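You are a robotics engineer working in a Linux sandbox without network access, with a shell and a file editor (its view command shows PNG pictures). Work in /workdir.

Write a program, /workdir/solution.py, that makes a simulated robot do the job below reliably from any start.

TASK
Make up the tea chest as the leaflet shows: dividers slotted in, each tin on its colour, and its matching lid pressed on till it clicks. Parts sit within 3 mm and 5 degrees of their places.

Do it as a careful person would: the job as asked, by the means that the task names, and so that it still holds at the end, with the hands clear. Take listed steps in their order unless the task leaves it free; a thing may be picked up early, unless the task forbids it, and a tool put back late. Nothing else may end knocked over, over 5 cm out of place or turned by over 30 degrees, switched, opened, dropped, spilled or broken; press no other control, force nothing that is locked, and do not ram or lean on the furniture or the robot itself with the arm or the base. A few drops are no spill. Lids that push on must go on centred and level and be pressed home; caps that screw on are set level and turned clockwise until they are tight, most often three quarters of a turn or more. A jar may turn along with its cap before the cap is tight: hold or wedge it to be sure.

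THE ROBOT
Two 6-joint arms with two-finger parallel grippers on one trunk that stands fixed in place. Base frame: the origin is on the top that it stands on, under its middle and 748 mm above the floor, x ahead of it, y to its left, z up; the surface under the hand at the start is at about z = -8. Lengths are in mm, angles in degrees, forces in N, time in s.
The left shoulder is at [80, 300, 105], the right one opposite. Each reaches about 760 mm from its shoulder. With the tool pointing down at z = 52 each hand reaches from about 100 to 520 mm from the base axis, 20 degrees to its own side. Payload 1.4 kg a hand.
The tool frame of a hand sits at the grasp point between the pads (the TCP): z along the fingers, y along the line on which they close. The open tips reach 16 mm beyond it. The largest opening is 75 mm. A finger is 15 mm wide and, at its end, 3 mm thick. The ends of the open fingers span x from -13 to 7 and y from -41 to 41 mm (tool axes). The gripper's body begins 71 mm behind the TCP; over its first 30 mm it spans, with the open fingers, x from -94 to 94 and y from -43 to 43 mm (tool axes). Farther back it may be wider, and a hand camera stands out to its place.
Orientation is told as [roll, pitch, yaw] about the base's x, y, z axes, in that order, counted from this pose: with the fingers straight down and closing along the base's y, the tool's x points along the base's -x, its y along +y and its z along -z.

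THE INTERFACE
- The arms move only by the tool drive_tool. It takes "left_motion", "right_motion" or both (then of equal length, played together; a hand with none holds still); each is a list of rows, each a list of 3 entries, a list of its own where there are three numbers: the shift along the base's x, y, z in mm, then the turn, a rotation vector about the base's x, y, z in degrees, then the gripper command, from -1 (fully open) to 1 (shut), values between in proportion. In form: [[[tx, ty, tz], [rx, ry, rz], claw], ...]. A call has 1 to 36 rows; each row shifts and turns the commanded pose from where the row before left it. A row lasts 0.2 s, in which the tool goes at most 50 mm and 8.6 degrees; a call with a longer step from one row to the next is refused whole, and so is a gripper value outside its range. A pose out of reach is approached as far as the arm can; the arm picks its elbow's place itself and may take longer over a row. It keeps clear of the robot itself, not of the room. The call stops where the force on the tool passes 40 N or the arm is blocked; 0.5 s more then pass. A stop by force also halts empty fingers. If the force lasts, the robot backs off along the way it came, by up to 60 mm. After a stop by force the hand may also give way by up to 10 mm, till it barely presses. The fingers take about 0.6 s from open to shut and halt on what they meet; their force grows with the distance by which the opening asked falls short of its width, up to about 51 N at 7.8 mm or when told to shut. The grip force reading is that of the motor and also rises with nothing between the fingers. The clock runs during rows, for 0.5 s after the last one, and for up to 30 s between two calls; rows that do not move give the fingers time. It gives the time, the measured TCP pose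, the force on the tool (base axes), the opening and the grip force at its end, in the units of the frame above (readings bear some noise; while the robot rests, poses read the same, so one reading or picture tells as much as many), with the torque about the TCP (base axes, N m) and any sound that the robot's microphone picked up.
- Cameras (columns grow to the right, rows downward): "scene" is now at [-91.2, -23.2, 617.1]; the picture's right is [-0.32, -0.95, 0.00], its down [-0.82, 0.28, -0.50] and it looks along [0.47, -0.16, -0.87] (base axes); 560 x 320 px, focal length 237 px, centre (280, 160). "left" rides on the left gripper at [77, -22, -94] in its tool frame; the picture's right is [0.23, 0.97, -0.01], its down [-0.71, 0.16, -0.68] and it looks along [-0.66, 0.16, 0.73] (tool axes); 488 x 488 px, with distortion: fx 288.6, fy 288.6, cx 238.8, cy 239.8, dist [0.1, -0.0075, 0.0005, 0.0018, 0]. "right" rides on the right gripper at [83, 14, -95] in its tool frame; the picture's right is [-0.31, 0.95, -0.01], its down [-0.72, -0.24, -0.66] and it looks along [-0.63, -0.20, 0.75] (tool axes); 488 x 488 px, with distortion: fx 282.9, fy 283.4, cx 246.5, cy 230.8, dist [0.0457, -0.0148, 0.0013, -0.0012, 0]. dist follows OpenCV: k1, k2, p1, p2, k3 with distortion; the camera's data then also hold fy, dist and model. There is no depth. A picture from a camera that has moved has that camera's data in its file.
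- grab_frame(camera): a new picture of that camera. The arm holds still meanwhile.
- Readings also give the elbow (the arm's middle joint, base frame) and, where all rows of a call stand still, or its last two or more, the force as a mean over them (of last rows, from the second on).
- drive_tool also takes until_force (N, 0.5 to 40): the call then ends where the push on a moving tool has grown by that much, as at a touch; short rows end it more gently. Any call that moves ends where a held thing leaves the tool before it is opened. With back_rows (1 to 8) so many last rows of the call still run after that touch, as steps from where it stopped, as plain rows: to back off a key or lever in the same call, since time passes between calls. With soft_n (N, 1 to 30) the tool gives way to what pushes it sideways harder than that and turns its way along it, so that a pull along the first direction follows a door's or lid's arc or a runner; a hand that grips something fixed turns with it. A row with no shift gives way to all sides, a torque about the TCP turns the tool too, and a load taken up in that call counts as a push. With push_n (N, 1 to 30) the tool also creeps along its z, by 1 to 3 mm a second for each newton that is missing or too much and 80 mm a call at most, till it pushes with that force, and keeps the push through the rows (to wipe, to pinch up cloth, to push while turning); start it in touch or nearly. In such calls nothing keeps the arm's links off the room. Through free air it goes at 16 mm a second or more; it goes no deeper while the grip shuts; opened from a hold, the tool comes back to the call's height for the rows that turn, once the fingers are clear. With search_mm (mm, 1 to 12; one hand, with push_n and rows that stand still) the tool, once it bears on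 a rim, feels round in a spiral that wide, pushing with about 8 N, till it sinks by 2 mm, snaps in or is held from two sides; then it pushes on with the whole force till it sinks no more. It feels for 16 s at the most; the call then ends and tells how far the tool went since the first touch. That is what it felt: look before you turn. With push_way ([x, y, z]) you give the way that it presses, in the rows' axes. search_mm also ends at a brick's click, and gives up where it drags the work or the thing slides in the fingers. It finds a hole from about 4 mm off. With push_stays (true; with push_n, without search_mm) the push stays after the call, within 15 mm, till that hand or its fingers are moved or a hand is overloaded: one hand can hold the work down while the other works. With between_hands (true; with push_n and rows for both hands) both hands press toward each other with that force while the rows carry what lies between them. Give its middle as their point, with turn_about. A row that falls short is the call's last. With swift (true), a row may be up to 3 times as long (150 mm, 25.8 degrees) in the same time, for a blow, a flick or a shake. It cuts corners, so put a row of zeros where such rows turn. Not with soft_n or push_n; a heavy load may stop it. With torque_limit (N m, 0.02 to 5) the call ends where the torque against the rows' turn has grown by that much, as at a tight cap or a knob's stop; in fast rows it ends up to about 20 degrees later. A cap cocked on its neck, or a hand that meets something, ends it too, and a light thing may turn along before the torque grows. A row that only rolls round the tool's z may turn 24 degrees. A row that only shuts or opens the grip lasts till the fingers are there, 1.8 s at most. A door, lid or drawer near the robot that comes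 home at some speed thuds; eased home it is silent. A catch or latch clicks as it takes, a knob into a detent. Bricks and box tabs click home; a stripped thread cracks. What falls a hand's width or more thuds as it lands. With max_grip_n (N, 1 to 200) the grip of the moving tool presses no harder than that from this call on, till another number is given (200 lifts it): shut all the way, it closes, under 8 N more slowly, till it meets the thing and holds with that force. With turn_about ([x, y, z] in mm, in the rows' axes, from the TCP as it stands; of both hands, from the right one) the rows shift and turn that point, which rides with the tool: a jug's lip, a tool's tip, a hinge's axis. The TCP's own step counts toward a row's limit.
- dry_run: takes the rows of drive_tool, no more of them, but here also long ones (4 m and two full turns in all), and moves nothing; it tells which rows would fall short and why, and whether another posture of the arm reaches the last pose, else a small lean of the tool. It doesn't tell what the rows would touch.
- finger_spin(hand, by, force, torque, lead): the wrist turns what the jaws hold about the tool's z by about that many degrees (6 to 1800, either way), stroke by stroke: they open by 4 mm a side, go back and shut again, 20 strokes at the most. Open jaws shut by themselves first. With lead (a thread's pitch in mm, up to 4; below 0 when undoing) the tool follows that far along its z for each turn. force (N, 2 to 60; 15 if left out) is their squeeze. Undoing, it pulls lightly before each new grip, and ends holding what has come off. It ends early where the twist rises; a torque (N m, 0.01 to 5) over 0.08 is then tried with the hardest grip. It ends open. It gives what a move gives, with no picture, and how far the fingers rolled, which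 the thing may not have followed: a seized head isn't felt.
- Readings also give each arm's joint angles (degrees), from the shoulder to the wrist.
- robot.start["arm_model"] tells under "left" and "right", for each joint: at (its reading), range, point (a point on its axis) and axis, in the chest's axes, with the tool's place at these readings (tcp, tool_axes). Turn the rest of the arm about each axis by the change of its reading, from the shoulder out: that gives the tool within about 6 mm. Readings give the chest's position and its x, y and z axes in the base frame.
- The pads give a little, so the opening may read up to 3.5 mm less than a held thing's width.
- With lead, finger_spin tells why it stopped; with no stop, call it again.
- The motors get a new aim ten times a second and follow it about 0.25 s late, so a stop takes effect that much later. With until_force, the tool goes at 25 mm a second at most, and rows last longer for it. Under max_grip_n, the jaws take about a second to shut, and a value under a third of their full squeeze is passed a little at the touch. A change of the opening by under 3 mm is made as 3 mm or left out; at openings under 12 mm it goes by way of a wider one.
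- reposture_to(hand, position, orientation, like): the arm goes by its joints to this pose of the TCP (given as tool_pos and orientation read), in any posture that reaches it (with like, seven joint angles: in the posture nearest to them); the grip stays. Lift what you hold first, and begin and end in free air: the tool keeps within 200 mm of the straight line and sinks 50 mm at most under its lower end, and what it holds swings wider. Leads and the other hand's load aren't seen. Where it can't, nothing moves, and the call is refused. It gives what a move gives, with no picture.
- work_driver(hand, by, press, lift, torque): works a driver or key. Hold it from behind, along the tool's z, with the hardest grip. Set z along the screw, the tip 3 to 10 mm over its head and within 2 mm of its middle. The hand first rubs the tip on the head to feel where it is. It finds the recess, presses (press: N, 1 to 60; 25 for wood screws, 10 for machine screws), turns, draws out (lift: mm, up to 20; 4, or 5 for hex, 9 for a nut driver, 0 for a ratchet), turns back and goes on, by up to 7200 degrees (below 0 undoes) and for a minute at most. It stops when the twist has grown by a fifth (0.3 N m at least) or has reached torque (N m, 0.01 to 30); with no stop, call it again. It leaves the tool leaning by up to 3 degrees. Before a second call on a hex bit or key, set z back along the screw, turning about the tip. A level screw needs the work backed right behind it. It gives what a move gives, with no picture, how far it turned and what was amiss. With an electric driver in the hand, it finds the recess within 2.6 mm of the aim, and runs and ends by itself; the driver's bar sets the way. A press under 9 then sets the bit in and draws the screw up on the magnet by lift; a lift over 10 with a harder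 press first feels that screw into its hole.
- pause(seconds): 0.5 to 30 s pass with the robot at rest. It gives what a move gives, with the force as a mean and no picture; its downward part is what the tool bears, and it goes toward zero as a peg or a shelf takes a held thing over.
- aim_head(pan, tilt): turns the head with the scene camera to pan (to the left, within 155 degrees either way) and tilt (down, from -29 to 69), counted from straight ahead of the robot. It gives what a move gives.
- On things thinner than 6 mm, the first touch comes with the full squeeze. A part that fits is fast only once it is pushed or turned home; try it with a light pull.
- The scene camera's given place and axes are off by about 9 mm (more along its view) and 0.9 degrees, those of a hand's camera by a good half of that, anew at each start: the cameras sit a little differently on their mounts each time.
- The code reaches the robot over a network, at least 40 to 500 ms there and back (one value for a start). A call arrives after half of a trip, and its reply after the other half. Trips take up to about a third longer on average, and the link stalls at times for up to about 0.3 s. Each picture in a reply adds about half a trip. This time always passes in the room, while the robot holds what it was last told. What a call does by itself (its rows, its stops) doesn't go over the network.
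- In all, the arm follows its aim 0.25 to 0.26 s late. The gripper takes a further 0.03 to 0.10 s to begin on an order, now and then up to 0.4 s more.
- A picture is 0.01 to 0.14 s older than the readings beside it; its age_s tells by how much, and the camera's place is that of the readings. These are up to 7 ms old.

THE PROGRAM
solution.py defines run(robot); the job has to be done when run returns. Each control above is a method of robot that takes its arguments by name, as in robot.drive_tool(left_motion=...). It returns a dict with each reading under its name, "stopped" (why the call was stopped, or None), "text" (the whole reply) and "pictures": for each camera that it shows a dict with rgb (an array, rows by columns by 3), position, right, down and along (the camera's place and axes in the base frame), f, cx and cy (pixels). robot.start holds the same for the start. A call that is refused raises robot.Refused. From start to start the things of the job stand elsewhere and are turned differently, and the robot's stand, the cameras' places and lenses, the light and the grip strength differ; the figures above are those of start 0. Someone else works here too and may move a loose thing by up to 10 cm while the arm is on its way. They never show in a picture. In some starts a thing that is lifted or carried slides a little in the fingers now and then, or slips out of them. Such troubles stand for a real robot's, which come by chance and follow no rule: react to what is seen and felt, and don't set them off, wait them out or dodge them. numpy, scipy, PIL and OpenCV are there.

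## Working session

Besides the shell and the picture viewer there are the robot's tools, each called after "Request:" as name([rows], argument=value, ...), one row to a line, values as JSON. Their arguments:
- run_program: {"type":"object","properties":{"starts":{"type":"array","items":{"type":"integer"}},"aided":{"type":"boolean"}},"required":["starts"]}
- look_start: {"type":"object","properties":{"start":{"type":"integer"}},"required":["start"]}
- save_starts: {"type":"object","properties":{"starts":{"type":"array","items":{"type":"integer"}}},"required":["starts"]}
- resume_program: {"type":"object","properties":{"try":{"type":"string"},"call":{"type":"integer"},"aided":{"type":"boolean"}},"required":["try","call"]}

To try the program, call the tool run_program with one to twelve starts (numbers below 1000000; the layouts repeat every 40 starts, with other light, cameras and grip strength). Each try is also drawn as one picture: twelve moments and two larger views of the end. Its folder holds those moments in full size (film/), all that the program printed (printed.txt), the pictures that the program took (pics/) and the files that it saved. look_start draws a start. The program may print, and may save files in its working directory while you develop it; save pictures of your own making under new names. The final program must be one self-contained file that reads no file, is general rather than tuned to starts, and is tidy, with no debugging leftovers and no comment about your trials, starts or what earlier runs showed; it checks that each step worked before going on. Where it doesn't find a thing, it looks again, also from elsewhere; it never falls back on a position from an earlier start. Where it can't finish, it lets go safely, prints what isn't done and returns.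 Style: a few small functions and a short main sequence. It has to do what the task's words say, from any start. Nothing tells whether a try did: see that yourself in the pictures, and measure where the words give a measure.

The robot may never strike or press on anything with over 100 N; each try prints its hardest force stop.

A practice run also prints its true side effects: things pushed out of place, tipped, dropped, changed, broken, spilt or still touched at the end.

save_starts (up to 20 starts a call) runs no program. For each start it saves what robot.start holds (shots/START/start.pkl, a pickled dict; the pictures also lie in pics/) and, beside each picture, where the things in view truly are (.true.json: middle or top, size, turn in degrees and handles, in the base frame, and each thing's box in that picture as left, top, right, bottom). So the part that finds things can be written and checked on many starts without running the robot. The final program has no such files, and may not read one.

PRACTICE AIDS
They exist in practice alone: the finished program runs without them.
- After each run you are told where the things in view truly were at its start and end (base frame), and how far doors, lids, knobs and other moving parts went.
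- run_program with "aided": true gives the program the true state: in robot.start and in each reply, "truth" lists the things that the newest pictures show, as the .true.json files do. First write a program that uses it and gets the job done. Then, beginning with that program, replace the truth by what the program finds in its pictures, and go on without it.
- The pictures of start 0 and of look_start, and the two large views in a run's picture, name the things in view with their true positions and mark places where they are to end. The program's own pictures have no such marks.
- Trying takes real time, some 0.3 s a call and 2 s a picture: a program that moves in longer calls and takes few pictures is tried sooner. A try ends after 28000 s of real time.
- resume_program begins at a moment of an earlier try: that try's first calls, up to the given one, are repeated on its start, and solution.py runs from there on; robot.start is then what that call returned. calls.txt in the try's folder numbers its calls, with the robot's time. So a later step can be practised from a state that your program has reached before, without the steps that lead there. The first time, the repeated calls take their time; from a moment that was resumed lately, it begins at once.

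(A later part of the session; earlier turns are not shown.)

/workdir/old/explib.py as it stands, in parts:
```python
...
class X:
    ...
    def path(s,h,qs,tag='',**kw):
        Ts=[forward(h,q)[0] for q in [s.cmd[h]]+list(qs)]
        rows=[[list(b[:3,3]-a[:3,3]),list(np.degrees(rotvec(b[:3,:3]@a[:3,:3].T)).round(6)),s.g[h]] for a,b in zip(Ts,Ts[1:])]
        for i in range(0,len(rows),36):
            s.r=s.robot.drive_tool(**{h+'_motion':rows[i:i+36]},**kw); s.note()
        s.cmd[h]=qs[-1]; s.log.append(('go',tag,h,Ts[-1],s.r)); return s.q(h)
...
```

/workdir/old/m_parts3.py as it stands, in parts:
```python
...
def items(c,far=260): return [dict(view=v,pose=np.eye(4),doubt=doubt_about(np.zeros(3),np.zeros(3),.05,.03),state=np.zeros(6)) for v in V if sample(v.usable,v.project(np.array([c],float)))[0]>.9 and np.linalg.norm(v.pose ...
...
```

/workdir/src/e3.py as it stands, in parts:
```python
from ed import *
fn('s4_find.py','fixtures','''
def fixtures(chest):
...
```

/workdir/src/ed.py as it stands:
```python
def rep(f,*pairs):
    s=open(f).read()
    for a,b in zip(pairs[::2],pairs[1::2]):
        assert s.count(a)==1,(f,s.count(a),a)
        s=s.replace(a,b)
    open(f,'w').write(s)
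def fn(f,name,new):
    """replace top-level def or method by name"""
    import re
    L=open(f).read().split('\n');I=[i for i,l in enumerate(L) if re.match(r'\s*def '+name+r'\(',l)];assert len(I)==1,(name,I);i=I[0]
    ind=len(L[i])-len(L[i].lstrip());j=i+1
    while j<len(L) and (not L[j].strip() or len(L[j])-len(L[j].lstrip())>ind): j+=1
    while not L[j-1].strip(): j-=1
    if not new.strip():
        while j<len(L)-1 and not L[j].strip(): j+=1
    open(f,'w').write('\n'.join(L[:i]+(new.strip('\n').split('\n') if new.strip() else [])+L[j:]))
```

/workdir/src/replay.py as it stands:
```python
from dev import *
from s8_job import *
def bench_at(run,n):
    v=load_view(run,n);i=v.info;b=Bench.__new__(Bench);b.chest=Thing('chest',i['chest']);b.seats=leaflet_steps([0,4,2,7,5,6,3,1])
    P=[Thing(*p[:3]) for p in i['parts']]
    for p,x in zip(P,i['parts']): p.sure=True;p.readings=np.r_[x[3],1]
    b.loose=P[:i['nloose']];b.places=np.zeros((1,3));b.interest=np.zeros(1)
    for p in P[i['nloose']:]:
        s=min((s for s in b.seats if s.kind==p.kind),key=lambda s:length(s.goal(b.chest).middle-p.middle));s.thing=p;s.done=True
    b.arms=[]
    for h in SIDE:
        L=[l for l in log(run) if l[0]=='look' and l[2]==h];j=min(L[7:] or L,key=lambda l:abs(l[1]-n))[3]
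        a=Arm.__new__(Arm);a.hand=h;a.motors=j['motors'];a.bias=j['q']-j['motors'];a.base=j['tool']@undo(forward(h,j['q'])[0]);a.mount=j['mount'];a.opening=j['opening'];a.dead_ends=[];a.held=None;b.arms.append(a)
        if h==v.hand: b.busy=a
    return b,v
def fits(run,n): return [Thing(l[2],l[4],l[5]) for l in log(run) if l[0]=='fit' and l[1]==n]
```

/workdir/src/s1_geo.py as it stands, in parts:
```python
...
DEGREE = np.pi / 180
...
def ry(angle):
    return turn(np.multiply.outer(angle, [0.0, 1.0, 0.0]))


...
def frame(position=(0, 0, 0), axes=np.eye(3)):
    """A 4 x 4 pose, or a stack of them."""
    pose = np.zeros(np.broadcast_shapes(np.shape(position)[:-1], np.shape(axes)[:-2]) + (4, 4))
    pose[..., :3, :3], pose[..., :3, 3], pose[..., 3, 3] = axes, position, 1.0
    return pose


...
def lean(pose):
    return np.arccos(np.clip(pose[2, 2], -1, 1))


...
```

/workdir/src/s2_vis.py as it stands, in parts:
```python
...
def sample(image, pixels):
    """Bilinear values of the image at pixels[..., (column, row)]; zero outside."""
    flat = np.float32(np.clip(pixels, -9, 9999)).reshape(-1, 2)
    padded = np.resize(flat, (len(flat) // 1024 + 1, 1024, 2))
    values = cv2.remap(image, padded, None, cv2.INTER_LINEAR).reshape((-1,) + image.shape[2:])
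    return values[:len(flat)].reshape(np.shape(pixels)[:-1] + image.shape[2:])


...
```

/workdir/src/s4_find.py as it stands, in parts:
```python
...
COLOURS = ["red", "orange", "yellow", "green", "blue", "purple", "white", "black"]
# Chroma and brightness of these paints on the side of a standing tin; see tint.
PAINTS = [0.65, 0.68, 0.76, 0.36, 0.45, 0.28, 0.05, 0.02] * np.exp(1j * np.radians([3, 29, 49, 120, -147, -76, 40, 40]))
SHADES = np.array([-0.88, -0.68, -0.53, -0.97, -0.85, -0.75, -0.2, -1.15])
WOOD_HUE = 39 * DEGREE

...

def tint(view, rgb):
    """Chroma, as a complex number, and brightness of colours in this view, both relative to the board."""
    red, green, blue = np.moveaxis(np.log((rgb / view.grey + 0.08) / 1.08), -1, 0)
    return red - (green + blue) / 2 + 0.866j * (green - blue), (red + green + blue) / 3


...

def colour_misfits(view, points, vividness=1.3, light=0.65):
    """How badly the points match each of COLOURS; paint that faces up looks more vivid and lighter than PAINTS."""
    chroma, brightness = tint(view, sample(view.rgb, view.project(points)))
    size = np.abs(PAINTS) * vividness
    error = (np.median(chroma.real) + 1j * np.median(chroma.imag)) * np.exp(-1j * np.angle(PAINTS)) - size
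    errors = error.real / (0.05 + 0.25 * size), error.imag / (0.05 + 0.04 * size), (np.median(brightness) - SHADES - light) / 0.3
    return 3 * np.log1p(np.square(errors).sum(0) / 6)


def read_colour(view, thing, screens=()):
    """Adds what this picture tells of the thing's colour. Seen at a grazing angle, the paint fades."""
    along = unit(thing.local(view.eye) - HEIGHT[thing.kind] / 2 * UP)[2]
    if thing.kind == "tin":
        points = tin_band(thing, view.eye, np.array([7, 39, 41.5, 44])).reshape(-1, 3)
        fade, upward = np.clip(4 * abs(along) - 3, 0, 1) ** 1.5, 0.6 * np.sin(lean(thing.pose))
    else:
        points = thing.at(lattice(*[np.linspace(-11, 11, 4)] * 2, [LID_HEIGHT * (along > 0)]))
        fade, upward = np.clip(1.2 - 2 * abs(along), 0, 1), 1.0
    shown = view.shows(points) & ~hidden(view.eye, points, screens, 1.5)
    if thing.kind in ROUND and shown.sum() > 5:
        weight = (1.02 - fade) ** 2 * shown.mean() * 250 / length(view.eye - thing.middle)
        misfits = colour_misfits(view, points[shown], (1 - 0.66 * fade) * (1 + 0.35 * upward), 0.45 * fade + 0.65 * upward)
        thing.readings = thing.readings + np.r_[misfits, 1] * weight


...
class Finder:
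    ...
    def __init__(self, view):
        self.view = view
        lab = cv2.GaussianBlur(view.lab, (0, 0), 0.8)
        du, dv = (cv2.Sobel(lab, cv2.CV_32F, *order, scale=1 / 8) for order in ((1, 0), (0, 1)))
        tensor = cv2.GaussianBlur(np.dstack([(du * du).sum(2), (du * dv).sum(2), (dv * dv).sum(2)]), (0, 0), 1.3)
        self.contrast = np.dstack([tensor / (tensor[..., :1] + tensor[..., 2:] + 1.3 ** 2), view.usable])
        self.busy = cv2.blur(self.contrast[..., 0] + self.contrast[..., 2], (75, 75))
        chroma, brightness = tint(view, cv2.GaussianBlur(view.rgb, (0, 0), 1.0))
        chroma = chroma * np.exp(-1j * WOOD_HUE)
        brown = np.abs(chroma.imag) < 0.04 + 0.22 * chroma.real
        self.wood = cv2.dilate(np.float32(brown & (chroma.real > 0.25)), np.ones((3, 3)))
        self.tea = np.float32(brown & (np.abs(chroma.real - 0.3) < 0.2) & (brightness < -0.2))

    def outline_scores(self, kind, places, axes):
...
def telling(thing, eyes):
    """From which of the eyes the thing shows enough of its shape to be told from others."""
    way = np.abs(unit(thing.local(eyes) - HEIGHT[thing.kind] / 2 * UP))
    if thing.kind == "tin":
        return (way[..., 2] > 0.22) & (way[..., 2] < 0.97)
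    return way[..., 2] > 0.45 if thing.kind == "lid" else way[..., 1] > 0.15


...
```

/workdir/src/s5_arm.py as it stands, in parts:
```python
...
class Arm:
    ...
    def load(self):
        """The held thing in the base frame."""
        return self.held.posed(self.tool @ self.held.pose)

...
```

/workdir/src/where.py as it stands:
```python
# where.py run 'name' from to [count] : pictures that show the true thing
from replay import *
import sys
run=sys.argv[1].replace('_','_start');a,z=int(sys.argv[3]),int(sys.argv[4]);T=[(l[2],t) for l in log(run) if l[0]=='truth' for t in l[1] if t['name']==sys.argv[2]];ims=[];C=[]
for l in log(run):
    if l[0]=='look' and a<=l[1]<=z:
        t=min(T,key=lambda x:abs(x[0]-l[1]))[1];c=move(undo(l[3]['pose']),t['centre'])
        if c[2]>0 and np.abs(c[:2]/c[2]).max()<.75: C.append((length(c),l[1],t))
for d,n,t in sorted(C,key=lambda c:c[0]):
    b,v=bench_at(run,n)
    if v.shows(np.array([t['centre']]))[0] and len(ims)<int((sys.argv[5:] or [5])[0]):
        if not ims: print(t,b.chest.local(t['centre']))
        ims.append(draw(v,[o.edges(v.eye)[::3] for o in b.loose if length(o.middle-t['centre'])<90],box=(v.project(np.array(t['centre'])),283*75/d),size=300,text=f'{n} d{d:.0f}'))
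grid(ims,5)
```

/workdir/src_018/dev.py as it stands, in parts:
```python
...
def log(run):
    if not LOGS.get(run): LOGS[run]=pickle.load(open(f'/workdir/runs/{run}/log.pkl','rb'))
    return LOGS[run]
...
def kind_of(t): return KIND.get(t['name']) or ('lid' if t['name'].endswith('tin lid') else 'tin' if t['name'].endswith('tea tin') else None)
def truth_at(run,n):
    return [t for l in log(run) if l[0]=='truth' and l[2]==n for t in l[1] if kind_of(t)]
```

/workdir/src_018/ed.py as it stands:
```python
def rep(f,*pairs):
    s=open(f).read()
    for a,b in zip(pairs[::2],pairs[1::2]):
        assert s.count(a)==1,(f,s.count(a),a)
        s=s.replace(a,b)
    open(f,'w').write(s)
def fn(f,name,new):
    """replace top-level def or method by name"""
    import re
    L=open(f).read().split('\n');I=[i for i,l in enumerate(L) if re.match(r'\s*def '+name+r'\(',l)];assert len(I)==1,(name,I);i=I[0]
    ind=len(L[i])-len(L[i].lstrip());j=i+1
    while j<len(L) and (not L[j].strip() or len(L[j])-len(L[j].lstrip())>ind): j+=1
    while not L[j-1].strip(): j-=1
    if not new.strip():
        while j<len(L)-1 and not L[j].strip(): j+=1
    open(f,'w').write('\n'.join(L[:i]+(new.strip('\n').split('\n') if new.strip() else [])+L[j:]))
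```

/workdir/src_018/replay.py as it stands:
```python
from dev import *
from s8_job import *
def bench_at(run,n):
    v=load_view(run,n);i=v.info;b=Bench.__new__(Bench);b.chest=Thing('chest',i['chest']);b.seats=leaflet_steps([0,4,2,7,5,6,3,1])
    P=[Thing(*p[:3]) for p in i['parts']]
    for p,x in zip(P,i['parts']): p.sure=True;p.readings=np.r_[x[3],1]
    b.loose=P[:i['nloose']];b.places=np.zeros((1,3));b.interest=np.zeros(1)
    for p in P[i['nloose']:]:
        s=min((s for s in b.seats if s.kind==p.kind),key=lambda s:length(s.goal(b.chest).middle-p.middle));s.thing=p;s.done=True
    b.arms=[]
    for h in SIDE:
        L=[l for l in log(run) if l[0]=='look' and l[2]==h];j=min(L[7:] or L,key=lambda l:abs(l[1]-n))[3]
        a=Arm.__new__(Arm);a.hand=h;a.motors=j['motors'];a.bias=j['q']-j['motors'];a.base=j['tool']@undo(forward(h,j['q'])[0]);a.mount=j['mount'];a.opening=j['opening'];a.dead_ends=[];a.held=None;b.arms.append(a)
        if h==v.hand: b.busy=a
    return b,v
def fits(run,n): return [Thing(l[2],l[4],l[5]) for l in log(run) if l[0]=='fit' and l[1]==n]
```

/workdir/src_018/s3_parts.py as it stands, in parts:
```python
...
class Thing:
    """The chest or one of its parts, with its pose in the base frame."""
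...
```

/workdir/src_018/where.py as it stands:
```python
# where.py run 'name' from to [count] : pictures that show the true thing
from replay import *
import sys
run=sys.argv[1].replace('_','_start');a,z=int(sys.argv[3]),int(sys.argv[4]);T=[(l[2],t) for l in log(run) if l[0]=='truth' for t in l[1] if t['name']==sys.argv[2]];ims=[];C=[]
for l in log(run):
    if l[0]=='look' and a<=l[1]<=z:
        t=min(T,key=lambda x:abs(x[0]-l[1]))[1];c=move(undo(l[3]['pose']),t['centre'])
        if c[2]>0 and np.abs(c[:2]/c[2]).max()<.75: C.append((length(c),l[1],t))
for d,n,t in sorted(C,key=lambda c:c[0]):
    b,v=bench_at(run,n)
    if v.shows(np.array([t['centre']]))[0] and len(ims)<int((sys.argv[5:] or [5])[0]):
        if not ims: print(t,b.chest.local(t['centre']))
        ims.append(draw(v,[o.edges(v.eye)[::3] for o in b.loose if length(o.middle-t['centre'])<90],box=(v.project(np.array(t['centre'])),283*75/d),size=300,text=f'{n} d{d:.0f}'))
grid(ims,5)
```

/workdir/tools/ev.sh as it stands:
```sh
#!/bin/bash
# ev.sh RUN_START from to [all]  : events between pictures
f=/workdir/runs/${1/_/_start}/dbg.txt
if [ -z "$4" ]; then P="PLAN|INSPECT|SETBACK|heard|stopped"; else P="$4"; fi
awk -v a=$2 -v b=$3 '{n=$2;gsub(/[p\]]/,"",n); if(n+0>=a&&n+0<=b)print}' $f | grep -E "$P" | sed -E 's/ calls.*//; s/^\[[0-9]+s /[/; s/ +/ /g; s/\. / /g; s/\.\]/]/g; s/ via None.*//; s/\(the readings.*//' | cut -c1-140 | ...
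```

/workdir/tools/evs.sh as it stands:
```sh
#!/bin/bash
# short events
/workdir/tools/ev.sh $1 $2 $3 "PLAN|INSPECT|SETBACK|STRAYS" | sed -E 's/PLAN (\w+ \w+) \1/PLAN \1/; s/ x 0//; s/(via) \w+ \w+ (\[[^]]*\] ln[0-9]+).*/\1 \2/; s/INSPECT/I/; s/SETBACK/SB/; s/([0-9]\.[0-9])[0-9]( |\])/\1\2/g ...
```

```bash
cd /workdir/src; ../tools/evs.sh 021_29 195 262; echo; ../tools/evs.sh 021_30 0 420 | grep -vE "^\[p[0-9]+\] (I|PLAN) (long|short)" | tail -52
```

```text
[p197] SB it is not in its seat
[p205] STRAYS white tin | [-29 -23 43] ln59 s0.8 n1 c0.0 
[p205] PLAN white tin [380 118 61] ln59 s0.8 left tilt -25
[p217] I white tin [-0.0 0.1 -0 ] ln0.0 s0.8 
[p217] PLAN green tin [372 554 30] ln1 s0.8 left tilt 6
[p220] PLAN DROP green tin [ 8 16 0]
[p220] SB dropped on purpose
[p228] STRAYS green tin | [29 85 29] ln1 s0.9 n1 c0.0 
[p228] PLAN green tin [424 238 46] ln1 s0.9 left tilt 6
[p236] SB the chest does not show
[p236] PLAN green tin [150 581 29] ln0 s0.7 m1.6 left tilt 6
[p237] SB it is no longer where it was
[p237] PLAN green tin black tin [148 581 30] ln1 s0.6 m1.0 left tilt 6
[p240] SB stopped in row 10 held thing left the tool; the commanded pose is now the measured one
[p241] PLAN green tin black tin [ 80 623 22] ln90 s0.7 left tilt 58 via [ 75 600 29] ln0
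[p243] SB stopped in row 10 held thing left the tool; the commanded pose is now the measured one
[p244] PLAN green tin black tin [138 626 22] ln90 s0.7 left tilt 58 via [153 585 29] ln0
[p247] PLAN green tin black tin [153 593 29] ln0 s0.3 left tilt 6
[p248] SB it is no longer where it was
[p248] PLAN green tin black tin [154 593 31] ln0 s0.6 left tilt 6
[p256] SB stopped in row 8 force on the tool passed its limit at 44 N 
[p256] PLAN green tin black tin [151 587 29] ln0 s0.7 m1.0 left tilt 0
[p257] SB it is no longer where it was
[p257] PLAN green tin black tin [148 587 30] ln1 s0.6 left tilt 0
[p258] SB it is no longer where it was
[p258] PLAN orange tin [391 395 39] ln1 s0.8 m1.0 left tilt 6

[p304] PLAN red lid [452 125 71] ln0 s0.8 left tilt 12
[p309] I red lid [-1.1 0.2 -0 ] ln0.0 s0.8 clicked
[p309] PLAN blue lid [ 163 -143 10] ln13 s0.8 left tilt 22
[p312] PLAN DROP blue lid [-10 -9 0]
[p312] SB dropped on purpose
[p313] SB it is not in its seat
[p321] STRAYS blue lid | [81 29 15] ln44 s0.7 n1 c0.0 
[p321] PLAN blue lid [531 231 29] ln44 s0.7 left tilt 58 via [188 571 20] ln90
[p322] SB there is no room for the hand
[p322] PLAN blue lid [531 232 29] ln53 s0.7 left tilt 75 via [188 571 20] ln90
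[p323] SB there is no room for the hand
[p323] PLAN blue lid [530 232 29] ln45 s0.7 left tilt 58 via [188 571 20] ln90
[p324] SB there is no room for the hand
[p324] PLAN blue lid [530 231 31] ln54 s0.7 left tilt 75 via [188 571 20] ln90
[p325] SB there is no room for the hand
[p325] PLAN yellow lid [475 13 15] ln1 s0.9 m2.0 left tilt 17
[p334] I yellow lid [ 0.0 0.0 -0 ] ln0.0 s0.8 clicked
[p334] PLAN black lid [211 146 17] ln7 s0.8 left tilt 12
[p345] I black lid [-1.8 -1.5 -0 ] ln0.0 s0.7 clicked
[p345] PLAN black lid [486 298 71] ln0 s0.7 left tilt 12
[p350] I black lid [-0.9 -0.3 -0 ] ln0.0 s0.7 clicked
[p350] PLAN purple lid [ 458 -121 16] ln1 s0.9 right tilt 12 via [212 -8 15] ln0
[p353] PLAN purple lid [211 -9 15] ln0 s0.7 left tilt 6
[p363] I purple lid [-0.9 -0.3 -0 ] ln0.0 s0.7 clicked
[p363] PLAN white lid [ 263 -162 8] ln3 s0.7 m2.0 left tilt 12
[p364] SB from close by, it is not the part that is wanted
[p365] PLAN white lid [ 265 -165 6] ln3 s0.6 m2.0 left tilt 12
[p366] SB from close by, it is not the part that is wanted
[p374] STRAYS white lid | [ 111 -133 4] ln55 s0.8 n0 c1.7 
[p374] SB no grip leads to the seat
[p374] PLAN green lid [363 45 13] ln1 s0.9 m1.2 left tilt 6
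[p377] PLAN DROP green lid [19 10 0]
[p377] SB dropped on purpose
[p385] PLAN green lid white lid [ 265 -164 8] ln2 s0.7 m2.0 left tilt 17
[p387] SB the fingers did not get it
[p387] PLAN green lid white lid [ 264 -165 6] ln2 s0.6 m1.7 left tilt 17
[p389] SB the fingers did not get it
[p389] PLAN green lid white lid [ 263 -167 7] ln2 s0.6 m1.7 left tilt 17
[p390] SB from close by, it is not the part that is wanted
[p398] STRAYS green lid | [66 -6 37] ln48 s0.9 n0 c1.4 
[p398] PLAN green lid [408 194 64] ln3 s0.7 left tilt 6
[p403] SB the chest does not show
[p403] PLAN green lid [110 47 4] ln0 s0.7 m2.5 left tilt -25
[p404] SB it is no longer where it was
[p411] PLAN green lid white lid [ 264 -167 5] ln3 s0.8 m2.0 left tilt 17
[p413] SB the fingers did not get it
[p413] PLAN green lid white lid [ 263 -166 7] ln2 s0.7 m2.0 left tilt 17
[p415] SB stopped in row 1 force on the tool passed its limit at 40 N 
[p415] PLAN green lid white lid [ 264 -167 7] ln1 s0.6 m1.9 left tilt -7
[p419] SB the chest does not show
[p419] SB stopped in row 9 force on the tool passed its limit at 40 N 
[p419] PLAN green lid white lid [244 535 4] ln0 s0.6 m1.9 left tilt 6
```

```bash
cd /workdir/src; export OMP_NUM_THREADS=1; cat show.py t_col.py t_col2.py; grep STOCK ../runs/021_start30/dbg.txt | head -1 | tr ',' '\n' | grep -E "lid|MISS" | cut -c1-90; grep -E "scan.*white lid" ../runs/021_start30/dbg.txt | cut -c1-220 | head; python - <<'E'
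from dev import *
T=[(l[2],tuple(np.round(t['centre']))) for l in log('021_start30') if l[0]=='truth' for t in l[1] if t['name'].startswith('white') and kind_of(t)=='lid']
last=None
for n,c in T:
    if c!=last: print(n,c)
    last=c
E
```

```text
# show.py run cols size n[:zoomkind] ...   draws the logged fits of picture n
from dev import *
import sys
run=[d.split('/')[-1] for d in glob.glob('/workdir/runs/'+sys.argv[1].replace('_','_start').zfill(0))][0];cols=int(sys.argv[2]);S=int(sys.argv[3]);ims=[]
for a in sys.argv[4:]:
    n,_,z=a.partition(':');plain=n.endswith('p');n=int(n.rstrip('p'));v=load_view(run,n)
    F=[l for l in LOGS[run] if l[0]=='fit' and l[1]==n];T=[Thing(l[2],l[4],l[5]) for l in F]
    box=((243.5,243.5),244)
    if z=='h': box=(v.project(move(v.info['tool'],[0,0,20])),110)
    elif z and z[0].isdigit(): x,y,h=map(int,z.split(','));box=((487-x,487-y),h)
    elif z: t=[t for t in T if t.kind==z][-1];box=(v.project(t.middle),283*(45 if t.kind in ROUND else 80)/length(t.middle-v.eye))
    ims.append(draw(v,[] if plain else [t.edges(v.eye) for t in T],box=box,size=S,text=f'{n} {v.hand} '+' '.join(f'{t.kind}{t.score:.2f}' for t in T[:5])))
grid(ims,cols)
from replay import *
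import sys
R=[]
for d in sorted(glob.glob('../runs/01[78]_start*')):
    run=d.split('/')[-1];L=log(run);TR={l[2]:l[1] for l in L if l[0]=='truth'}
    for l in L:
        if l[0]!='scan': continue
        n=l[1];b,v=bench_at(run,n);P=[Thing(*p[:3]) for p in l[2]]
        for t in P:
            if t.kind not in ROUND or not v.shows(t.cloud()).all(): continue
            m=[x for x in TR.get(n,[]) if kind_of(x)==t.kind and length(t.middle-x['centre'])<20]
            if not m or length(v.eye-t.middle)>430: continue
            along=unit(t.local(v.eye)-HEIGHT[t.kind]/2*UP)[2]
            pts=tin_band(t,v.eye,np.array([7,39,41.5,44])).reshape(-1,3) if t.kind=='tin' else t.at(lattice(*[np.linspace(-11,11,4)]*2,[LID_HEIGHT*(along>0)]))
            if hidden(v.eye,pts,solids_of([o for o in P if o is not t]+[b.chest]+[s.thing for s in b.seats if s.thing]),1.5).any(): continue
            rgb=sample(v.rgb,v.project(pts));c,br=tint(v,rgb)
            R.append((run,t.kind,m[0]['name'].split()[0],lean(t.pose)/DEGREE,along,np.median(c.real)+1j*np.median(c.imag),np.median(br),np.median(rgb,0),v.grey))
    LOGS.clear()
pickle.dump(R,open('col.pkl','wb'));print(len(R))
from replay import *
R=pickle.load(open('col.pkl','rb'))
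for name,f in [('tin up',lambda r:r[1]=='tin' and r[3]<20 and abs(r[4])<.8),('tin lying',lambda r:r[1]=='tin' and r[3]>60 and abs(r[4])<.8),('lid',lambda r:r[1]=='lid' and abs(r[4])>.6)]:
    print(name)
    for k,c in enumerate(COLOURS):
        X=[r for r in R if f(r) and r[2]==c]
        if not X: continue
        z=np.array([r[5] for r in X]);b=np.array([r[6] for r in X]);p=lambda x:np.percentile(x,[5,50,95]).round(2)
        print(f'  {c:7}{len(X):4} size {abs(PAINTS[k]):.2f}',p(abs(z)),f'hue {np.angle(PAINTS[k])/DEGREE:.0f}',p(np.angle(z/PAINTS[k])/DEGREE).round(),'br',p(b-SHADES[k]))
 'purple lid [ 456. -124.   14.] ln1 s0.91'
 'yellow lid [475.  13.  14.] ln0 s0.91 m1.1'
 'yellow lid [ 396. -205.    4.] ln1 s0.90 m2.3'
 'blue lid [ 164. -143.    9.] ln13 s0.89'
 'red lid [449. -61.  14.] ln0 s0.89 m1.2'
 'green lid [362.  44.  14.] ln0 s0.88'
 'white lid [ 264. -165.    8.] ln3 s0.80 m2.0'
 'black lid [208. 145.  19.] ln10 s0.79'
 'long [176.  -7.  30.] ln6 s0.74'] MISSING []
[243s p27] scan left 20 18 + [] - ['white lid [ 266. -167.    2.] ln15 s0.83']
[284s p33] scan left 21 20 + ['white lid [ 264. -165.    8.] ln3 s0.80 m2.0'] - []
[704s p76] scan left 15 15 + [] - ['white lid [ 264. -164.    8.] ln3 s0.72 m2.0']
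[887s p99] scan left 13 13 + ['white lid [ 265. -166.    6.] ln4 s0.76 m2.0'] - []
[900s p101] scan left 12 12 + [] - ['white lid [ 265. -166.    6.] ln4 s0.76 m2.0']
[2724s p320] scan left 9 6 + ['white lid [ 265. -166.   10.] ln3 s0.89 m2.0'] - []
[3086s p364] scan left 3 3 + [] - ['white lid [ 265. -163.    9.] ln3 s0.72 m2.0']
[3099s p365] scan left 4 4 + ['white lid [ 265. -165.    6.] ln3 s0.68 m2.0'] - []
[3105s p366] scan left 3 3 + [] - ['white lid [ 264. -165.    7.] ln3 s0.68 m2.0']
[3325s p385] scan left 5 4 + ['white lid [ 265. -164.    8.] ln2 s0.72 m2.0'] - []
6 (np.float64(258.0), np.float64(-167.0), np.float64(3.0))
388 (np.float64(256.0), np.float64(-169.0), np.float64(3.0))
416 (np.float64(262.0), np.float64(-175.0), np.float64(3.0))
418 (np.float64(263.0), np.float64(-176.0), np.float64(46.0))
419 (np.float64(412.0), np.float64(249.0), np.float64(84.0))
420 (np.float64(242.0), np.float64(533.0), np.float64(3.0))
422 (np.float64(242.0), np.float64(534.0), np.float64(54.0))
424 (np.float64(241.0), np.float64(532.0), np.float64(3.0))
426 (np.float64(241.0), np.float64(532.0), np.float64(53.0))
438 (np.float64(241.0), np.float64(531.0), np.float64(3.0))
```

```bash
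cd /workdir/src; export OMP_NUM_THREADS=1; python where.py 021_30 'white tin lid' 20 387 5; python - <<'E'
from dev import *
for n in (27,33,320,364,386):
    for t in truth_at('021_start30',n):
        if t['name'].startswith('white') and kind_of(t)=='lid': print(n,t['centre'],t['tilt'])
E
```

```text
{'name': 'white tin lid', 'centre': [258.0, -167.0, 3.0], 'size': [47.0, 47.0, 13.0], 'yaw': 170.0, 'tilt': 0, 'foot_top_z': [-4.0, 9.0]} [-100.25 -397.04  -10.85]
27 [258.0, -167.0, 3.0] 0
33 [258.0, -167.0, 3.0] 0
320 [258.0, -167.0, 3.0] 0
364 [258.0, -167.0, 3.0] 0
386 [258.0, -167.0, 3.0] 0
```

View /workdir/pics/m.png

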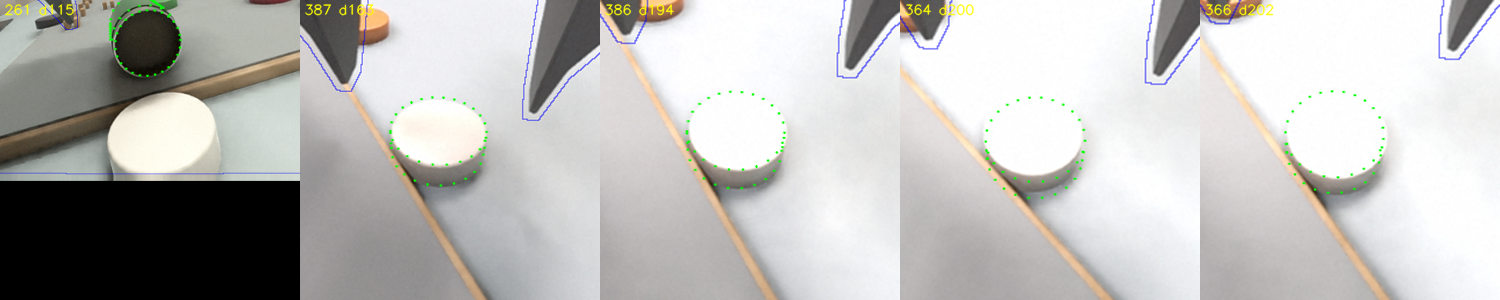

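```bash
cd /workdir/src; export OMP_NUM_THREADS=1; ../tools/ev.sh 021_30 385 388 "." | grep -v scan | head -24; ../tools/ev.sh 021_30 413 420 "." | grep -v scan| head -50; grep calib ../runs/021_start30/dbg.txt | tail -1
```

```text
[p385] STOCK ['yellow lid [ 396 -204 5] ln1 s0.90 m2.0', 'white lid [560 276 18] ln56 s0.81', 'blue lid [529 229 31] ln46 s0.74', 'white lid
[p385] PLAN green lid white lid [ 265 -164 8] ln2 s0.72 m2.0 left tilt 17 x 0
[p385] set_jaws 75.0 [0 0 0 0 0 0] open 74.3
[p386] fit lid 0.63 [-1 -0.6 0.1 0.1 -0.1 0.6]
[p386] fit lid 0.63 [-1 -0.5 0.2 0.3 -0.4 0 ]
[p387] fit lid 0.64 [ 0.1 -0.6 -1.9 0.3 0.3 -1.8]
[p387] fit lid 0.69 [ 0.4 -1 -2.4 0.4 0.3 -0 ]
[p387] set_jaws 55.4 [ 0.1 0.1 -0 0 -0 0 ] open 54.4
[p387] settle 1 [ 0.7 0.5 0.9 -0.1 -0.4 0.2]
[p387] settle 14 [ 0.9 -2 -8.3 -1.1 -0.6 -0.1]
[p387] set_jaws 0.0 [ 1.9 -4.5 2.6 -1.1 -0.4 -0.1] open 0.0
[p387] SETBACK the fingers did not get it
[p387] set_jaws 10.0 [ 0.1 -1 -0.7 -0.2 -0.1 -0 ] open 10.1
[p387] PLAN green lid white lid [ 264 -165 6] ln2 s0.68 m1.7 left tilt 17 x 0
[p387] set_jaws 75.0 [-0.5 0.3 -0.9 0.1 0.1 -0 ] open 73.6
[p388] fit lid 0.57 [-1.7 -1.7 0.4 -0 -0 0.1]
[p388] fit lid 0.57 [-2 -1.3 1.4 -0.4 -0.4 0 ]
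[p413] fit lid 0.60 [-0.4 -0.3 -1.2 0.1 0.1 -0.4]
[p413] fit lid 0.63 [ 0 -0.7 -1.8 0 0 -0 ]
[p413] set_jaws 55.4 [ 0.1 -0 -0.4 -0.1 0.1 0 ] open 54.7
[p413] settle 1 [ 0.5 0.5 -0 0.2 -0.1 0.4]
[p413] settle 14 [ 0.9 -0.8 -7.2 -0.4 -0.1 0.1]
[p413] set_jaws 0.0 [ 0.4 -0.3 1.9 -0.2 -0.1 0 ] open 0.0
[p413] SETBACK the fingers did not get it
[p413] set_jaws 10.0 [-0.6 -0.7 1.1 -0.1 -0.1 -0.1] open 10.1
[p413] PLAN green lid white lid [ 263 -166 7] ln2 s0.73 m2.0 left tilt 17 x 0
[p413] set_jaws 75.0 [-0.7 0.4 -1.4 0.2 0.1 -0 ] open 73.8
[p414] fit lid 0.63 [-0.3 -0.5 0.6 -0.1 -0.1 0.2]
[p414] fit lid 0.65 [-0.4 -0.3 1.1 -0.2 -0.4 0 ]
[p415] fit lid 0.67 [ 1.2 -0.4 -1.6 0.2 0.2 -0.7]
[p415] fit lid 0.72 [ 1.6 -1 -2.3 -0 0.1 -0 ]
[p415] set_jaws 55.4 [ 0.1 0 -0.1 0 0 0 ] open 54.7
[p415] settle 2 [-0.3 0.8 -1.6 0.2 0 0.2]
[p415] settle 14 [ 1.7 -3.5 -7.2 -1.3 0.5 0.1]
[p415] call 1949 drive_tool ['stopped in row 1 (left hand): the force on the tool passed its limit at 40 N 
[p415] SETBACK stopped in row 1 (left hand): the force on the tool passed its limit at 40 N 
[p415] set_jaws 10.0 [-0.1 0 0 0 -0.1 -0 ] open 10.1
[p415] PLAN green lid white lid [ 264 -167 7] ln1 s0.68 m1.9 left tilt -7 x 0
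[p415] set_jaws 75.0 [-0.2 -0.5 0.1 -0.1 -0.1 -0.1] open 74.0
[p416] fit lid 0.74 [ 5.9 -7.4 1.3 0.3 -0.1 0.5]
[p416] fit lid 0.79 [ 5.7 -7.3 2 1.7 0.7 0 ]
[p417] fit lid 0.80 [-0.4 -0.1 -0.5 0.4 0.1 -0.1]
[p417] fit lid 0.83 [-0.4 0.2 -0.8 1.7 0.9 0 ]
[p417] set_jaws 55.4 [-0.2 0.1 0.1 0 0 -0 ] open 54.9
[p417] settle 1 [-1.2 0.3 2.6 -0.1 -0 -0.1]
[p417] settle 0 [-0.6 -0.1 1.4 0.2 0.1 -0.3]
[p417] set_jaws 0.0 [ 0 0.1 -0 0 0 0.1] open 44.3
[p418] fit lid 0.74 [ 0.4 0.5 -1.1 0 0 0 ]
[p418] fit lid 0.74 [ 0.4 0.5 -1.3 0 -0 -0 ]
[p419] fit lid 0.69 [ 0 0.4 -0.9 0 0 -0 ]
[p419] fit lid 0.74 [-0.2 0.9 -1.5 1.3 0.3 -0 ]
[p419] fit chest 0.14 [ 2.3 -1.7 -0.8 0.1 -0.2 0.1]
[p419] SETBACK the chest does not show
[p419] call 1972 drive_tool ['stopped in row 9 (left hand): the force on the tool passed its limit at 40 N 
[p419] SETBACK stopped in row 9 (left hand): the force on the tool passed its limit at 40 N 
[p419] settle 4 [-1.1 -1.4 -0.9 -0.8 0.5 0.1]
[p419] set_jaws 54.5 [ 0.4 0 -0 0.1 -0 -0.1] open 54.4
[p419] PLAN green lid white lid [244 535 4] ln0 s0.69 m1.9 left tilt 6 x 0
[p419] set_jaws 75.0 [ 0.1 0.1 -0.1 0 -0 -0 ] open 74.3
[p420] fit lid 0.78 [ 0.1 2.3 1.1 0.4 -0 0 ]
[p420] fit lid 0.81 [0 2.3 1.5 1.1 0.2 0 ]
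[105s p15] calib scale 1.0414 [441.82 217.8   14.3 ] 14 rms [0.47 0.29 0.42 0.13 0.12 0.11] [-0.14  0.02 -0.05 -0.1  -1.44 -0.03] [ 0.19  0.23 -0.04 -2.59 -0.71  1.81]
```

```bash
cd /workdir/src; export OMP_NUM_THREADS=1; sed -i "s#sorted(glob.glob('../runs/01\[78\]_start\*'))#sorted(glob.glob('../runs/01[78]_start*')+glob.glob('../runs/021_start*'))#; s#np.median(rgb,0),v.grey))#np.median(rgb,0),v.grey,v.hand,n,unit(t.middle-v.eye),tuple(m[0]['centre'])))#" t_col.py; time python t_col.py; python - <<'E'
from replay import *
R=pickle.load(open('col.pkl','rb'))
for c in ('red','orange','yellow'):
  for r in [r for r in R if r[0]=='021_start28' and r[1]=='lid' and r[2]==c][:7]:
    print(c,r[9],r[10],f'al{r[4]:.2f} size {abs(r[5]):.2f} hue {np.angle(r[5])/DEGREE:.0f} br {r[6]:.2f}',r[7],r[8],r[11])
E
```

```text
3996
red right 20 al0.51 size 1.16 hue 13 br -0.43 [0.83 0.28 0.18] [0.59 0.59 0.54] [ 0.61  0.25 -0.75]
red right 23 al0.65 size 1.25 hue 13 br -0.62 [0.72 0.22 0.13] [0.59 0.59 0.54] [ 0.49  0.14 -0.86]
red left 87 al0.61 size 1.21 hue 16 br -0.54 [0.91 0.28 0.16] [0.71 0.65 0.58] [ 0.46 -0.34 -0.82]
red left 263 al0.54 size 1.19 hue 16 br -0.57 [0.87 0.27 0.15] [0.71 0.65 0.58] [ 0.44 -0.5  -0.74]
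red right 313 al0.70 size 1.21 hue 13 br -0.61 [0.71 0.23 0.14] [0.59 0.59 0.54] [ 0.43 -0.11 -0.9 ]
orange right 20 al0.97 size 1.20 hue 42 br -0.25 [0.85 0.53 0.17] [0.59 0.59 0.54] [-0.26  0.   -0.96]
orange right 23 al0.92 size 1.62 hue 43 br -0.60 [0.73 0.4  0.07] [0.59 0.59 0.54] [-0.38 -0.12 -0.92]
orange left 127 al0.79 size 1.14 hue 41 br -0.30 [0.95 0.54 0.18] [0.71 0.65 0.58] [-0.12 -0.61 -0.79]
orange right 353 al0.93 size 1.88 hue 45 br -0.64 [0.76 0.41 0.05] [0.59 0.59 0.54] [ 0.   -0.37 -0.93]
orange left 356 al0.77 size 0.42 hue 29 br 0.04 [0.96 0.68 0.46] [0.71 0.65 0.58] [ 0.29 -0.56 -0.77]
yellow right 19 al0.93 size 0.37 hue 61 br 0.20 [0.82 0.83 0.51] [0.59 0.59 0.54] [ 0.21 -0.31 -0.93]
yellow left 60 al0.88 size 0.31 hue 60 br 0.18 [0.97 0.88 0.56] [0.71 0.65 0.58] [ 0.26 -0.41 -0.88]
yellow left 86 al0.80 size 0.34 hue 60 br 0.12 [0.91 0.83 0.51] [0.71 0.65 0.58] [ 0.26 -0.54 -0.8 ]
yellow left 128 al0.73 size 0.76 hue 56 br 0.02 [0.98 0.84 0.34] [0.71 0.65 0.58] [-0.08 -0.69 -0.72]
yellow left 327 al0.54 size 0.71 hue 56 br 0.03 [0.97 0.83 0.35] [0.71 0.65 0.58] [ 0.58 -0.62 -0.53]
yellow right 348 al0.93 size 1.10 hue 53 br -0.13 [0.82 0.7  0.2 ] [0.59 0.59 0.54] [ 0.37 -0.05 -0.93]
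yellow left 351 al0.77 size 0.40 hue 53 br 0.05 [0.89 0.78 0.46] [0.71 0.65 0.58] [ 0.29 -0.57 -0.77]
real	1m33.946s
user	1m33.279s
sys	0m5.676s
```

```bash
cd /workdir/src; export OMP_NUM_THREADS=1; cat > t_col3.py <<'E'
from replay import *
R=pickle.load(open('col.pkl','rb'))
def lin(r):
    x=r[7]/r[8];return (x[0]-(x[1]+x[2])/2+.866j*(x[1]-x[2]))/x.max(),np.log(x.max())
for name,f in [('tin up',lambda r:r[1]=='tin' and r[3]<20 and abs(r[4])<.8),('tin graze',lambda r:r[1]=='tin' and .95>abs(r[4])>.85),('tin lying',lambda r:r[1]=='tin' and r[3]>60 and abs(r[4])<.8),('lid',lambda r:r[1]=='lid' and abs(r[4])>.5)]:
    print(name)
    for k,c in enumerate(COLOURS):
        X=[r for r in R if f(r) and r[2]==c]
        if not X: continue
        z=np.array([lin(r)[0] for r in X]);b=np.array([lin(r)[1] for r in X]);p=lambda x:np.percentile(x,[1,10,50,90,99]).round(2);m=np.median(z.real)+1j*np.median(z.imag)
        print(f'  {c:7}{len(X):4} size',p(abs(z)),f'hue {np.angle(m)/DEGREE:.0f}',p(np.angle(z/m)/DEGREE).round(),'br',p(b))
E
python t_col3.py
```

```text
tin up
  red      27 size [0.5  0.53 0.59 0.66 0.67] hue 2 [-8. -2.  0.  6.  7.] br [-0.7  -0.56 -0.41 -0.28 -0.23]
  orange   87 size [0.34 0.53 0.62 0.69 0.78] hue 23 [-6. -4.  0.  5.  8.] br [-0.65 -0.39 -0.27 -0.07  0.11]
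  yellow   33 size [0.49 0.53 0.6  0.71 0.75] hue 44 [-6. -1.  1.  4.  6.] br [-0.5  -0.36 -0.2  -0.02  0.1 ]
  green    49 size [0.34 0.36 0.39 0.44 0.48] hue 127 [-23.  -9.  -1.   7.  11.] br [-1.06 -0.94 -0.68 -0.52 -0.33]
  blue     47 size [0.36 0.41 0.46 0.53 0.57] hue -141 [-5. -3. -1.  2.  6.] br [-0.79 -0.73 -0.55 -0.32 -0.16]
  purple   61 size [0.02 0.13 0.36 0.4  0.46] hue -81 [-44. -10.   0.  29. 151.] br [-1.01 -0.85 -0.67 -0.43 -0.21]
  white    87 size [0.02 0.06 0.09 0.13 0.26] hue 38 [-175.  -13.   -1.   19.   44.] br [-0.65 -0.35 -0.21  0.03  0.16]
  black    52 size [0.01 0.02 0.04 0.1  0.15] hue -152 [-175. -152.   -5.  140.  179.] br [-1.63 -1.5  -1.35 -1.11 -1.01]
tin graze
  red      25 size [0.29 0.35 0.45 0.54 0.61] hue 2 [-19.  -4.  -0.   4.  11.] br [-0.67 -0.53 -0.31 -0.04  0.17]
  orange   59 size [0.32 0.39 0.49 0.6  0.71] hue 22 [-8. -5.  0.  5.  9.] br [-0.65 -0.43 -0.24 -0.02  0.18]
  yellow   46 size [0.27 0.34 0.48 0.6  0.63] hue 45 [-10.  -6.  -0.   6.  20.] br [-0.49 -0.38 -0.17  0.36  0.49]
  green    55 size [0.18 0.25 0.32 0.46 0.48] hue 123 [-54. -42.   1.  11.  19.] br [-1.08 -1.03 -0.58 -0.35 -0.18]
  blue     32 size [0.18 0.23 0.33 0.41 0.48] hue -139 [-16.  -7.   0.   4.   5.] br [-1.   -0.8  -0.57 -0.25 -0.19]
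  purple   85 size [0.1  0.18 0.28 0.44 0.45] hue -79 [-24. -14.  -0.  26. 113.] br [-0.88 -0.75 -0.44 -0.07  0.02]
  white    83 size [0.02 0.04 0.08 0.19 0.24] hue 44 [-63. -20.  -9.  14.  68.] br [-0.66 -0.46 -0.21  0.08  0.22]
  black    60 size [0.01 0.01 0.04 0.23 0.43] hue 32 [-173. -133.    5.  162.  170.] br [-1.39 -1.24 -1.05 -0.78 -0.42]
tin lying
  red      38 size [0.54 0.58 0.67 0.72 0.74] hue 3 [-5. -5.  0.  1.  2.] br [-0.1  -0.02  0.19  0.36  0.38]
  yellow   35 size [0.53 0.64 0.68 0.71 0.78] hue 48 [-4. -1. -0.  2.  9.] br [-0.07  0.12  0.27  0.57  0.63]
  green    35 size [0.3  0.39 0.45 0.48 0.5 ] hue 125 [-6. -3. -0.  7.  9.] br [-0.37 -0.25 -0.04  0.09  0.14]
  purple   29 size [0.31 0.38 0.43 0.47 0.49] hue -81 [-3. -2. -0.  3. 10.] br [-0.77 -0.38 -0.15  0.08  0.16]
  white     8 size [0.06 0.07 0.09 0.09 0.1 ] hue -165 [-158. -158.   -0.    6.    6.] br [0.2  0.24 0.4  0.41 0.41]
  black    10 size [0.03 0.04 0.06 0.07 0.08] hue -133 [-40. -11.  16. 147. 175.] br [-1.27 -1.26 -1.05 -0.83 -0.83]
lid
  red     262 size [0.33 0.43 0.57 0.68 0.75] hue 1 [-13.  -5.   0.   4.   6.] br [-0.03  0.17  0.33  0.47  0.55]
  orange  451 size [0.21 0.38 0.53 0.67 0.77] hue 25 [-6. -3.  0.  4. 36.] br [0.17 0.31 0.49 0.71 0.77]
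  yellow  291 size [0.28 0.41 0.59 0.73 0.8 ] hue 47 [-6. -4. -0. 14. 23.] br [0.13 0.26 0.44 0.62 0.71]
  green   341 size [0.19 0.23 0.4  0.52 0.56] hue 124 [-8. -5.  0.  4. 12.] br [-0.52 -0.26  0.07  0.24  0.38]
  blue    182 size [0.24 0.3  0.46 0.57 0.61] hue -142 [-5. -3.  1.  5.  9.] br [-0.24 -0.06  0.16  0.35  0.55]
  purple  257 size [0.17 0.22 0.35 0.43 0.47] hue -81 [-18.  -6.   0.   6.   9.] br [-0.32 -0.1   0.12  0.37  0.52]
  white   354 size [0.01 0.01 0.05 0.09 0.13] hue 52 [-162.  -33.   -5.  149.  174.] br [0.22 0.31 0.51 0.73 0.81]
  black   301 size [0.   0.02 0.04 0.06 0.08] hue -32 [-133.  -86.    5.   46.   76.] br [-1.37 -1.15 -0.65 -0.13  0.14]
```

```bash
cd /workdir/src; export OMP_NUM_THREADS=1; cp -r /workdir/src /workdir/src_021; python - <<'E'
from ed import *
rep('s4_find.py','''# Chroma and brightness of these paints on the side of a standing tin; see tint.
PAINTS = [0.65, 0.68, 0.76, 0.36, 0.45, 0.28, 0.05, 0.02] * np.exp(1j * np.radians([3, 29, 49, 120, -147, -76, 40, 40]))
SHADES = np.array([-0.88, -0.68, -0.53, -0.97, -0.85, -0.75, -0.2, -1.15])
''','''# Saturation and hue of these paints, and the logarithm of their brightness on the side of a standing tin.
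PAINTS = [0.62, 0.62, 0.63, 0.41, 0.47, 0.38, 0.06, 0.02] * np.exp(1j * np.radians([2, 24, 47, 125, -141, -81, 45, -90]))
SHADES = np.array([-0.41, -0.25, -0.24, -0.66, -0.55, -0.63, -0.21, -1.25])
''','''def tint(view, rgb):
    """Chroma, as a complex number, and brightness of colours in this view, both relative to the board."""
    red, green, blue = np.moveaxis(np.log((rgb / view.grey + 0.08) / 1.08), -1, 0)
    return red - (green + blue) / 2 + 0.866j * (green - blue), (red + green + blue) / 3
''','''def chroma(rgb):
    """The colour's part that is not grey, as a complex number whose angle is the hue."""
    return rgb @ np.exp(1j * np.radians([0, 120, 240]))
''','''        chroma, brightness = tint(view, cv2.GaussianBlur(view.rgb, (0, 0), 1.0))
        chroma = chroma * np.exp(-1j * WOOD_HUE)
        brown = np.abs(chroma.imag) < 0.04 + 0.22 * chroma.real
        self.wood = cv2.dilate(np.float32(brown & (chroma.real > 0.25)), np.ones((3, 3)))
        self.tea = np.float32(brown & (np.abs(chroma.real - 0.3) < 0.2) & (brightness < -0.2))
''','''        shades = np.log((cv2.GaussianBlur(view.rgb, (0, 0), 1.0) / view.grey + 0.08) / 1.08)
        tint = chroma(shades) * np.exp(-1j * WOOD_HUE)
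        brown = np.abs(tint.imag) < 0.04 + 0.22 * tint.real
        self.wood = cv2.dilate(np.float32(brown & (tint.real > 0.25)), np.ones((3, 3)))
        self.tea = np.float32(brown & (np.abs(tint.real - 0.3) < 0.2) & (shades.mean(2) < -0.2))
''','''        fade, upward = np.clip(4 * abs(along) - 3, 0, 1) ** 1.5, 0.6 * np.sin(lean(thing.pose))
''','''        fade, upward = np.clip(4 * abs(along) - 3, 0, 1) ** 1.5, 0.75 * np.sin(lean(thing.pose))
''','''(1 - 0.66 * fade) * (1 + 0.35 * upward), 0.45 * fade + 0.65 * upward)''','''fade, upward)''')
fn('s4_find.py','colour_misfits','''
def colour_misfits(view, points, fade=0.0, upward=1.0):
    """How badly the points match each of COLOURS, taking the board for grey. Paint that faces up looks lighter."""
    rgb = np.median(sample(view.rgb, view.project(points)), 0) / view.grey + 0.001
    size, shades = np.abs(PAINTS) * (1 - 0.5 * fade) * (1 - 0.1 * upward), SHADES + 0.25 * fade + 0.7 * upward
    error = chroma(rgb) / rgb.max() * np.exp(-1j * np.angle(PAINTS)) - size
    errors = error.real / (0.04 + 0.22 * size), error.imag / (0.03 + 0.025 * size), (np.log(rgb.max()) - shades) / 0.28
    return 3 * np.log1p(np.square(errors).sum(0) / 6)
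''')
E
grep -n "tint(" s*.py; cat > t_col4.py <<'E'
import sys,os
sys.path.insert(0,os.getcwd())
from replay import *
import s4_find
R=pickle.load(open('/workdir/src/col.pkl','rb'))
class V:
    def project(s,p): return np.zeros((len(p),2))+1
    def shows(s,p): return np.ones(len(p),bool)
M=[];acc={}
for r in R:
    v=V();v.rgb=np.float32(np.tile(r[7],(4,4,1)));v.grey=r[8];t=Thing(r[1],frame(axes=ry(r[3]*DEGREE)));a=r[4];v.eye=t.middle+t.pose[:3,:3]@np.array([np.sqrt(1-a*a),0,a])*250
    read_colour(v,t);k=COLOURS.index(r[2]);m=t.misfits
    if telling(t,v.eye): M.append((r[1]=='lid',k,m[k],np.delete(m,k).min()-m[k]))
    acc[r[:3]]=acc.get(r[:3],0)+t.readings
M=np.array(M)
for lid in(0,1):
    print('lid' if lid else 'tin',[f'{c} {np.mean(x[:,3]<0)*100:.0f}% m{np.percentile(x[:,2],95):.1f} g{np.percentile(x[:,3],10):.1f}' for k,c in enumerate(COLOURS) for x in [M[(M[:,0]==lid)&(M[:,1]==k)]]])
G=sorted((round(np.delete(m,k).min()-m[k],2),round(m[k],1),key) for key,a in acc.items() for m,k in [(a[:-1]/a[-1],COLOURS.index(key[2]))]);print([(float(a),float(b),' '.join(c)) for a,b,c in G[:6]],np.percentile([g[1] for g in G],[50,90,99,100]))
E
python t_col4.py; cd ../src_021; python ../src/t_col4.py
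```

```text
tin ['red 1% m1.3 g2.5', 'orange 1% m1.4 g2.1', 'yellow 1% m1.8 g2.0', 'green 6% m6.8 g1.2', 'blue 0% m1.1 g4.2', 'purple 10% m5.6 g0.1', 'white 18% m3.6 g-0.7', 'black 13% m7.2 g-0.1']
lid ['red 0% m1.5 g3.2', 'orange 6% m2.3 g2.2', 'yellow 0% m3.3 g3.0', 'green 0% m1.7 g4.1', 'blue 0% m1.3 g4.5', 'purple 0% m1.4 g3.9', 'white 12% m2.9 g-0.1', 'black 7% m2.8 g0.9']
[(-2.74, 5.2, '017_start3 lid black'), (-1.41, 3.8, '017_start3 lid white'), (-0.19, 2.6, '017_start4 lid white'), (-0.04, 2.8, '021_start30 lid orange'), (0.25, 2.4, '021_start30 lid white'), (0.34, 1.8, '017_start3 lid orange')] [0.6  1.6  3.24 5.2 ]
tin ['red 1% m1.8 g1.8', 'orange 4% m3.3 g0.7', 'yellow 2% m1.7 g1.3', 'green 7% m4.9 g0.8', 'blue 0% m1.2 g3.2', 'purple 10% m4.3 g0.2', 'white 18% m3.4 g-1.2', 'black 7% m3.9 g0.2']
lid ['red 0% m2.2 g1.8', 'orange 12% m3.2 g-0.1', 'yellow 0% m2.2 g1.5', 'green 0% m2.0 g2.5', 'blue 0% m1.6 g3.2', 'purple 0% m1.4 g2.9', 'white 2% m2.2 g1.0', 'black 4% m1.8 g0.9']
[(-1.66, 3.8, '017_start3 lid black'), (-1.11, 3.8, '021_start28 lid orange'), (-0.46, 3.5, '018_start20 lid orange'), (-0.37, 3.3, '017_start3 lid white'), (0.02, 2.2, '021_start30 lid orange'), (0.1, 2.5, '017_start5 lid orange')] [0.6  1.5  3.17 3.8 ]
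```

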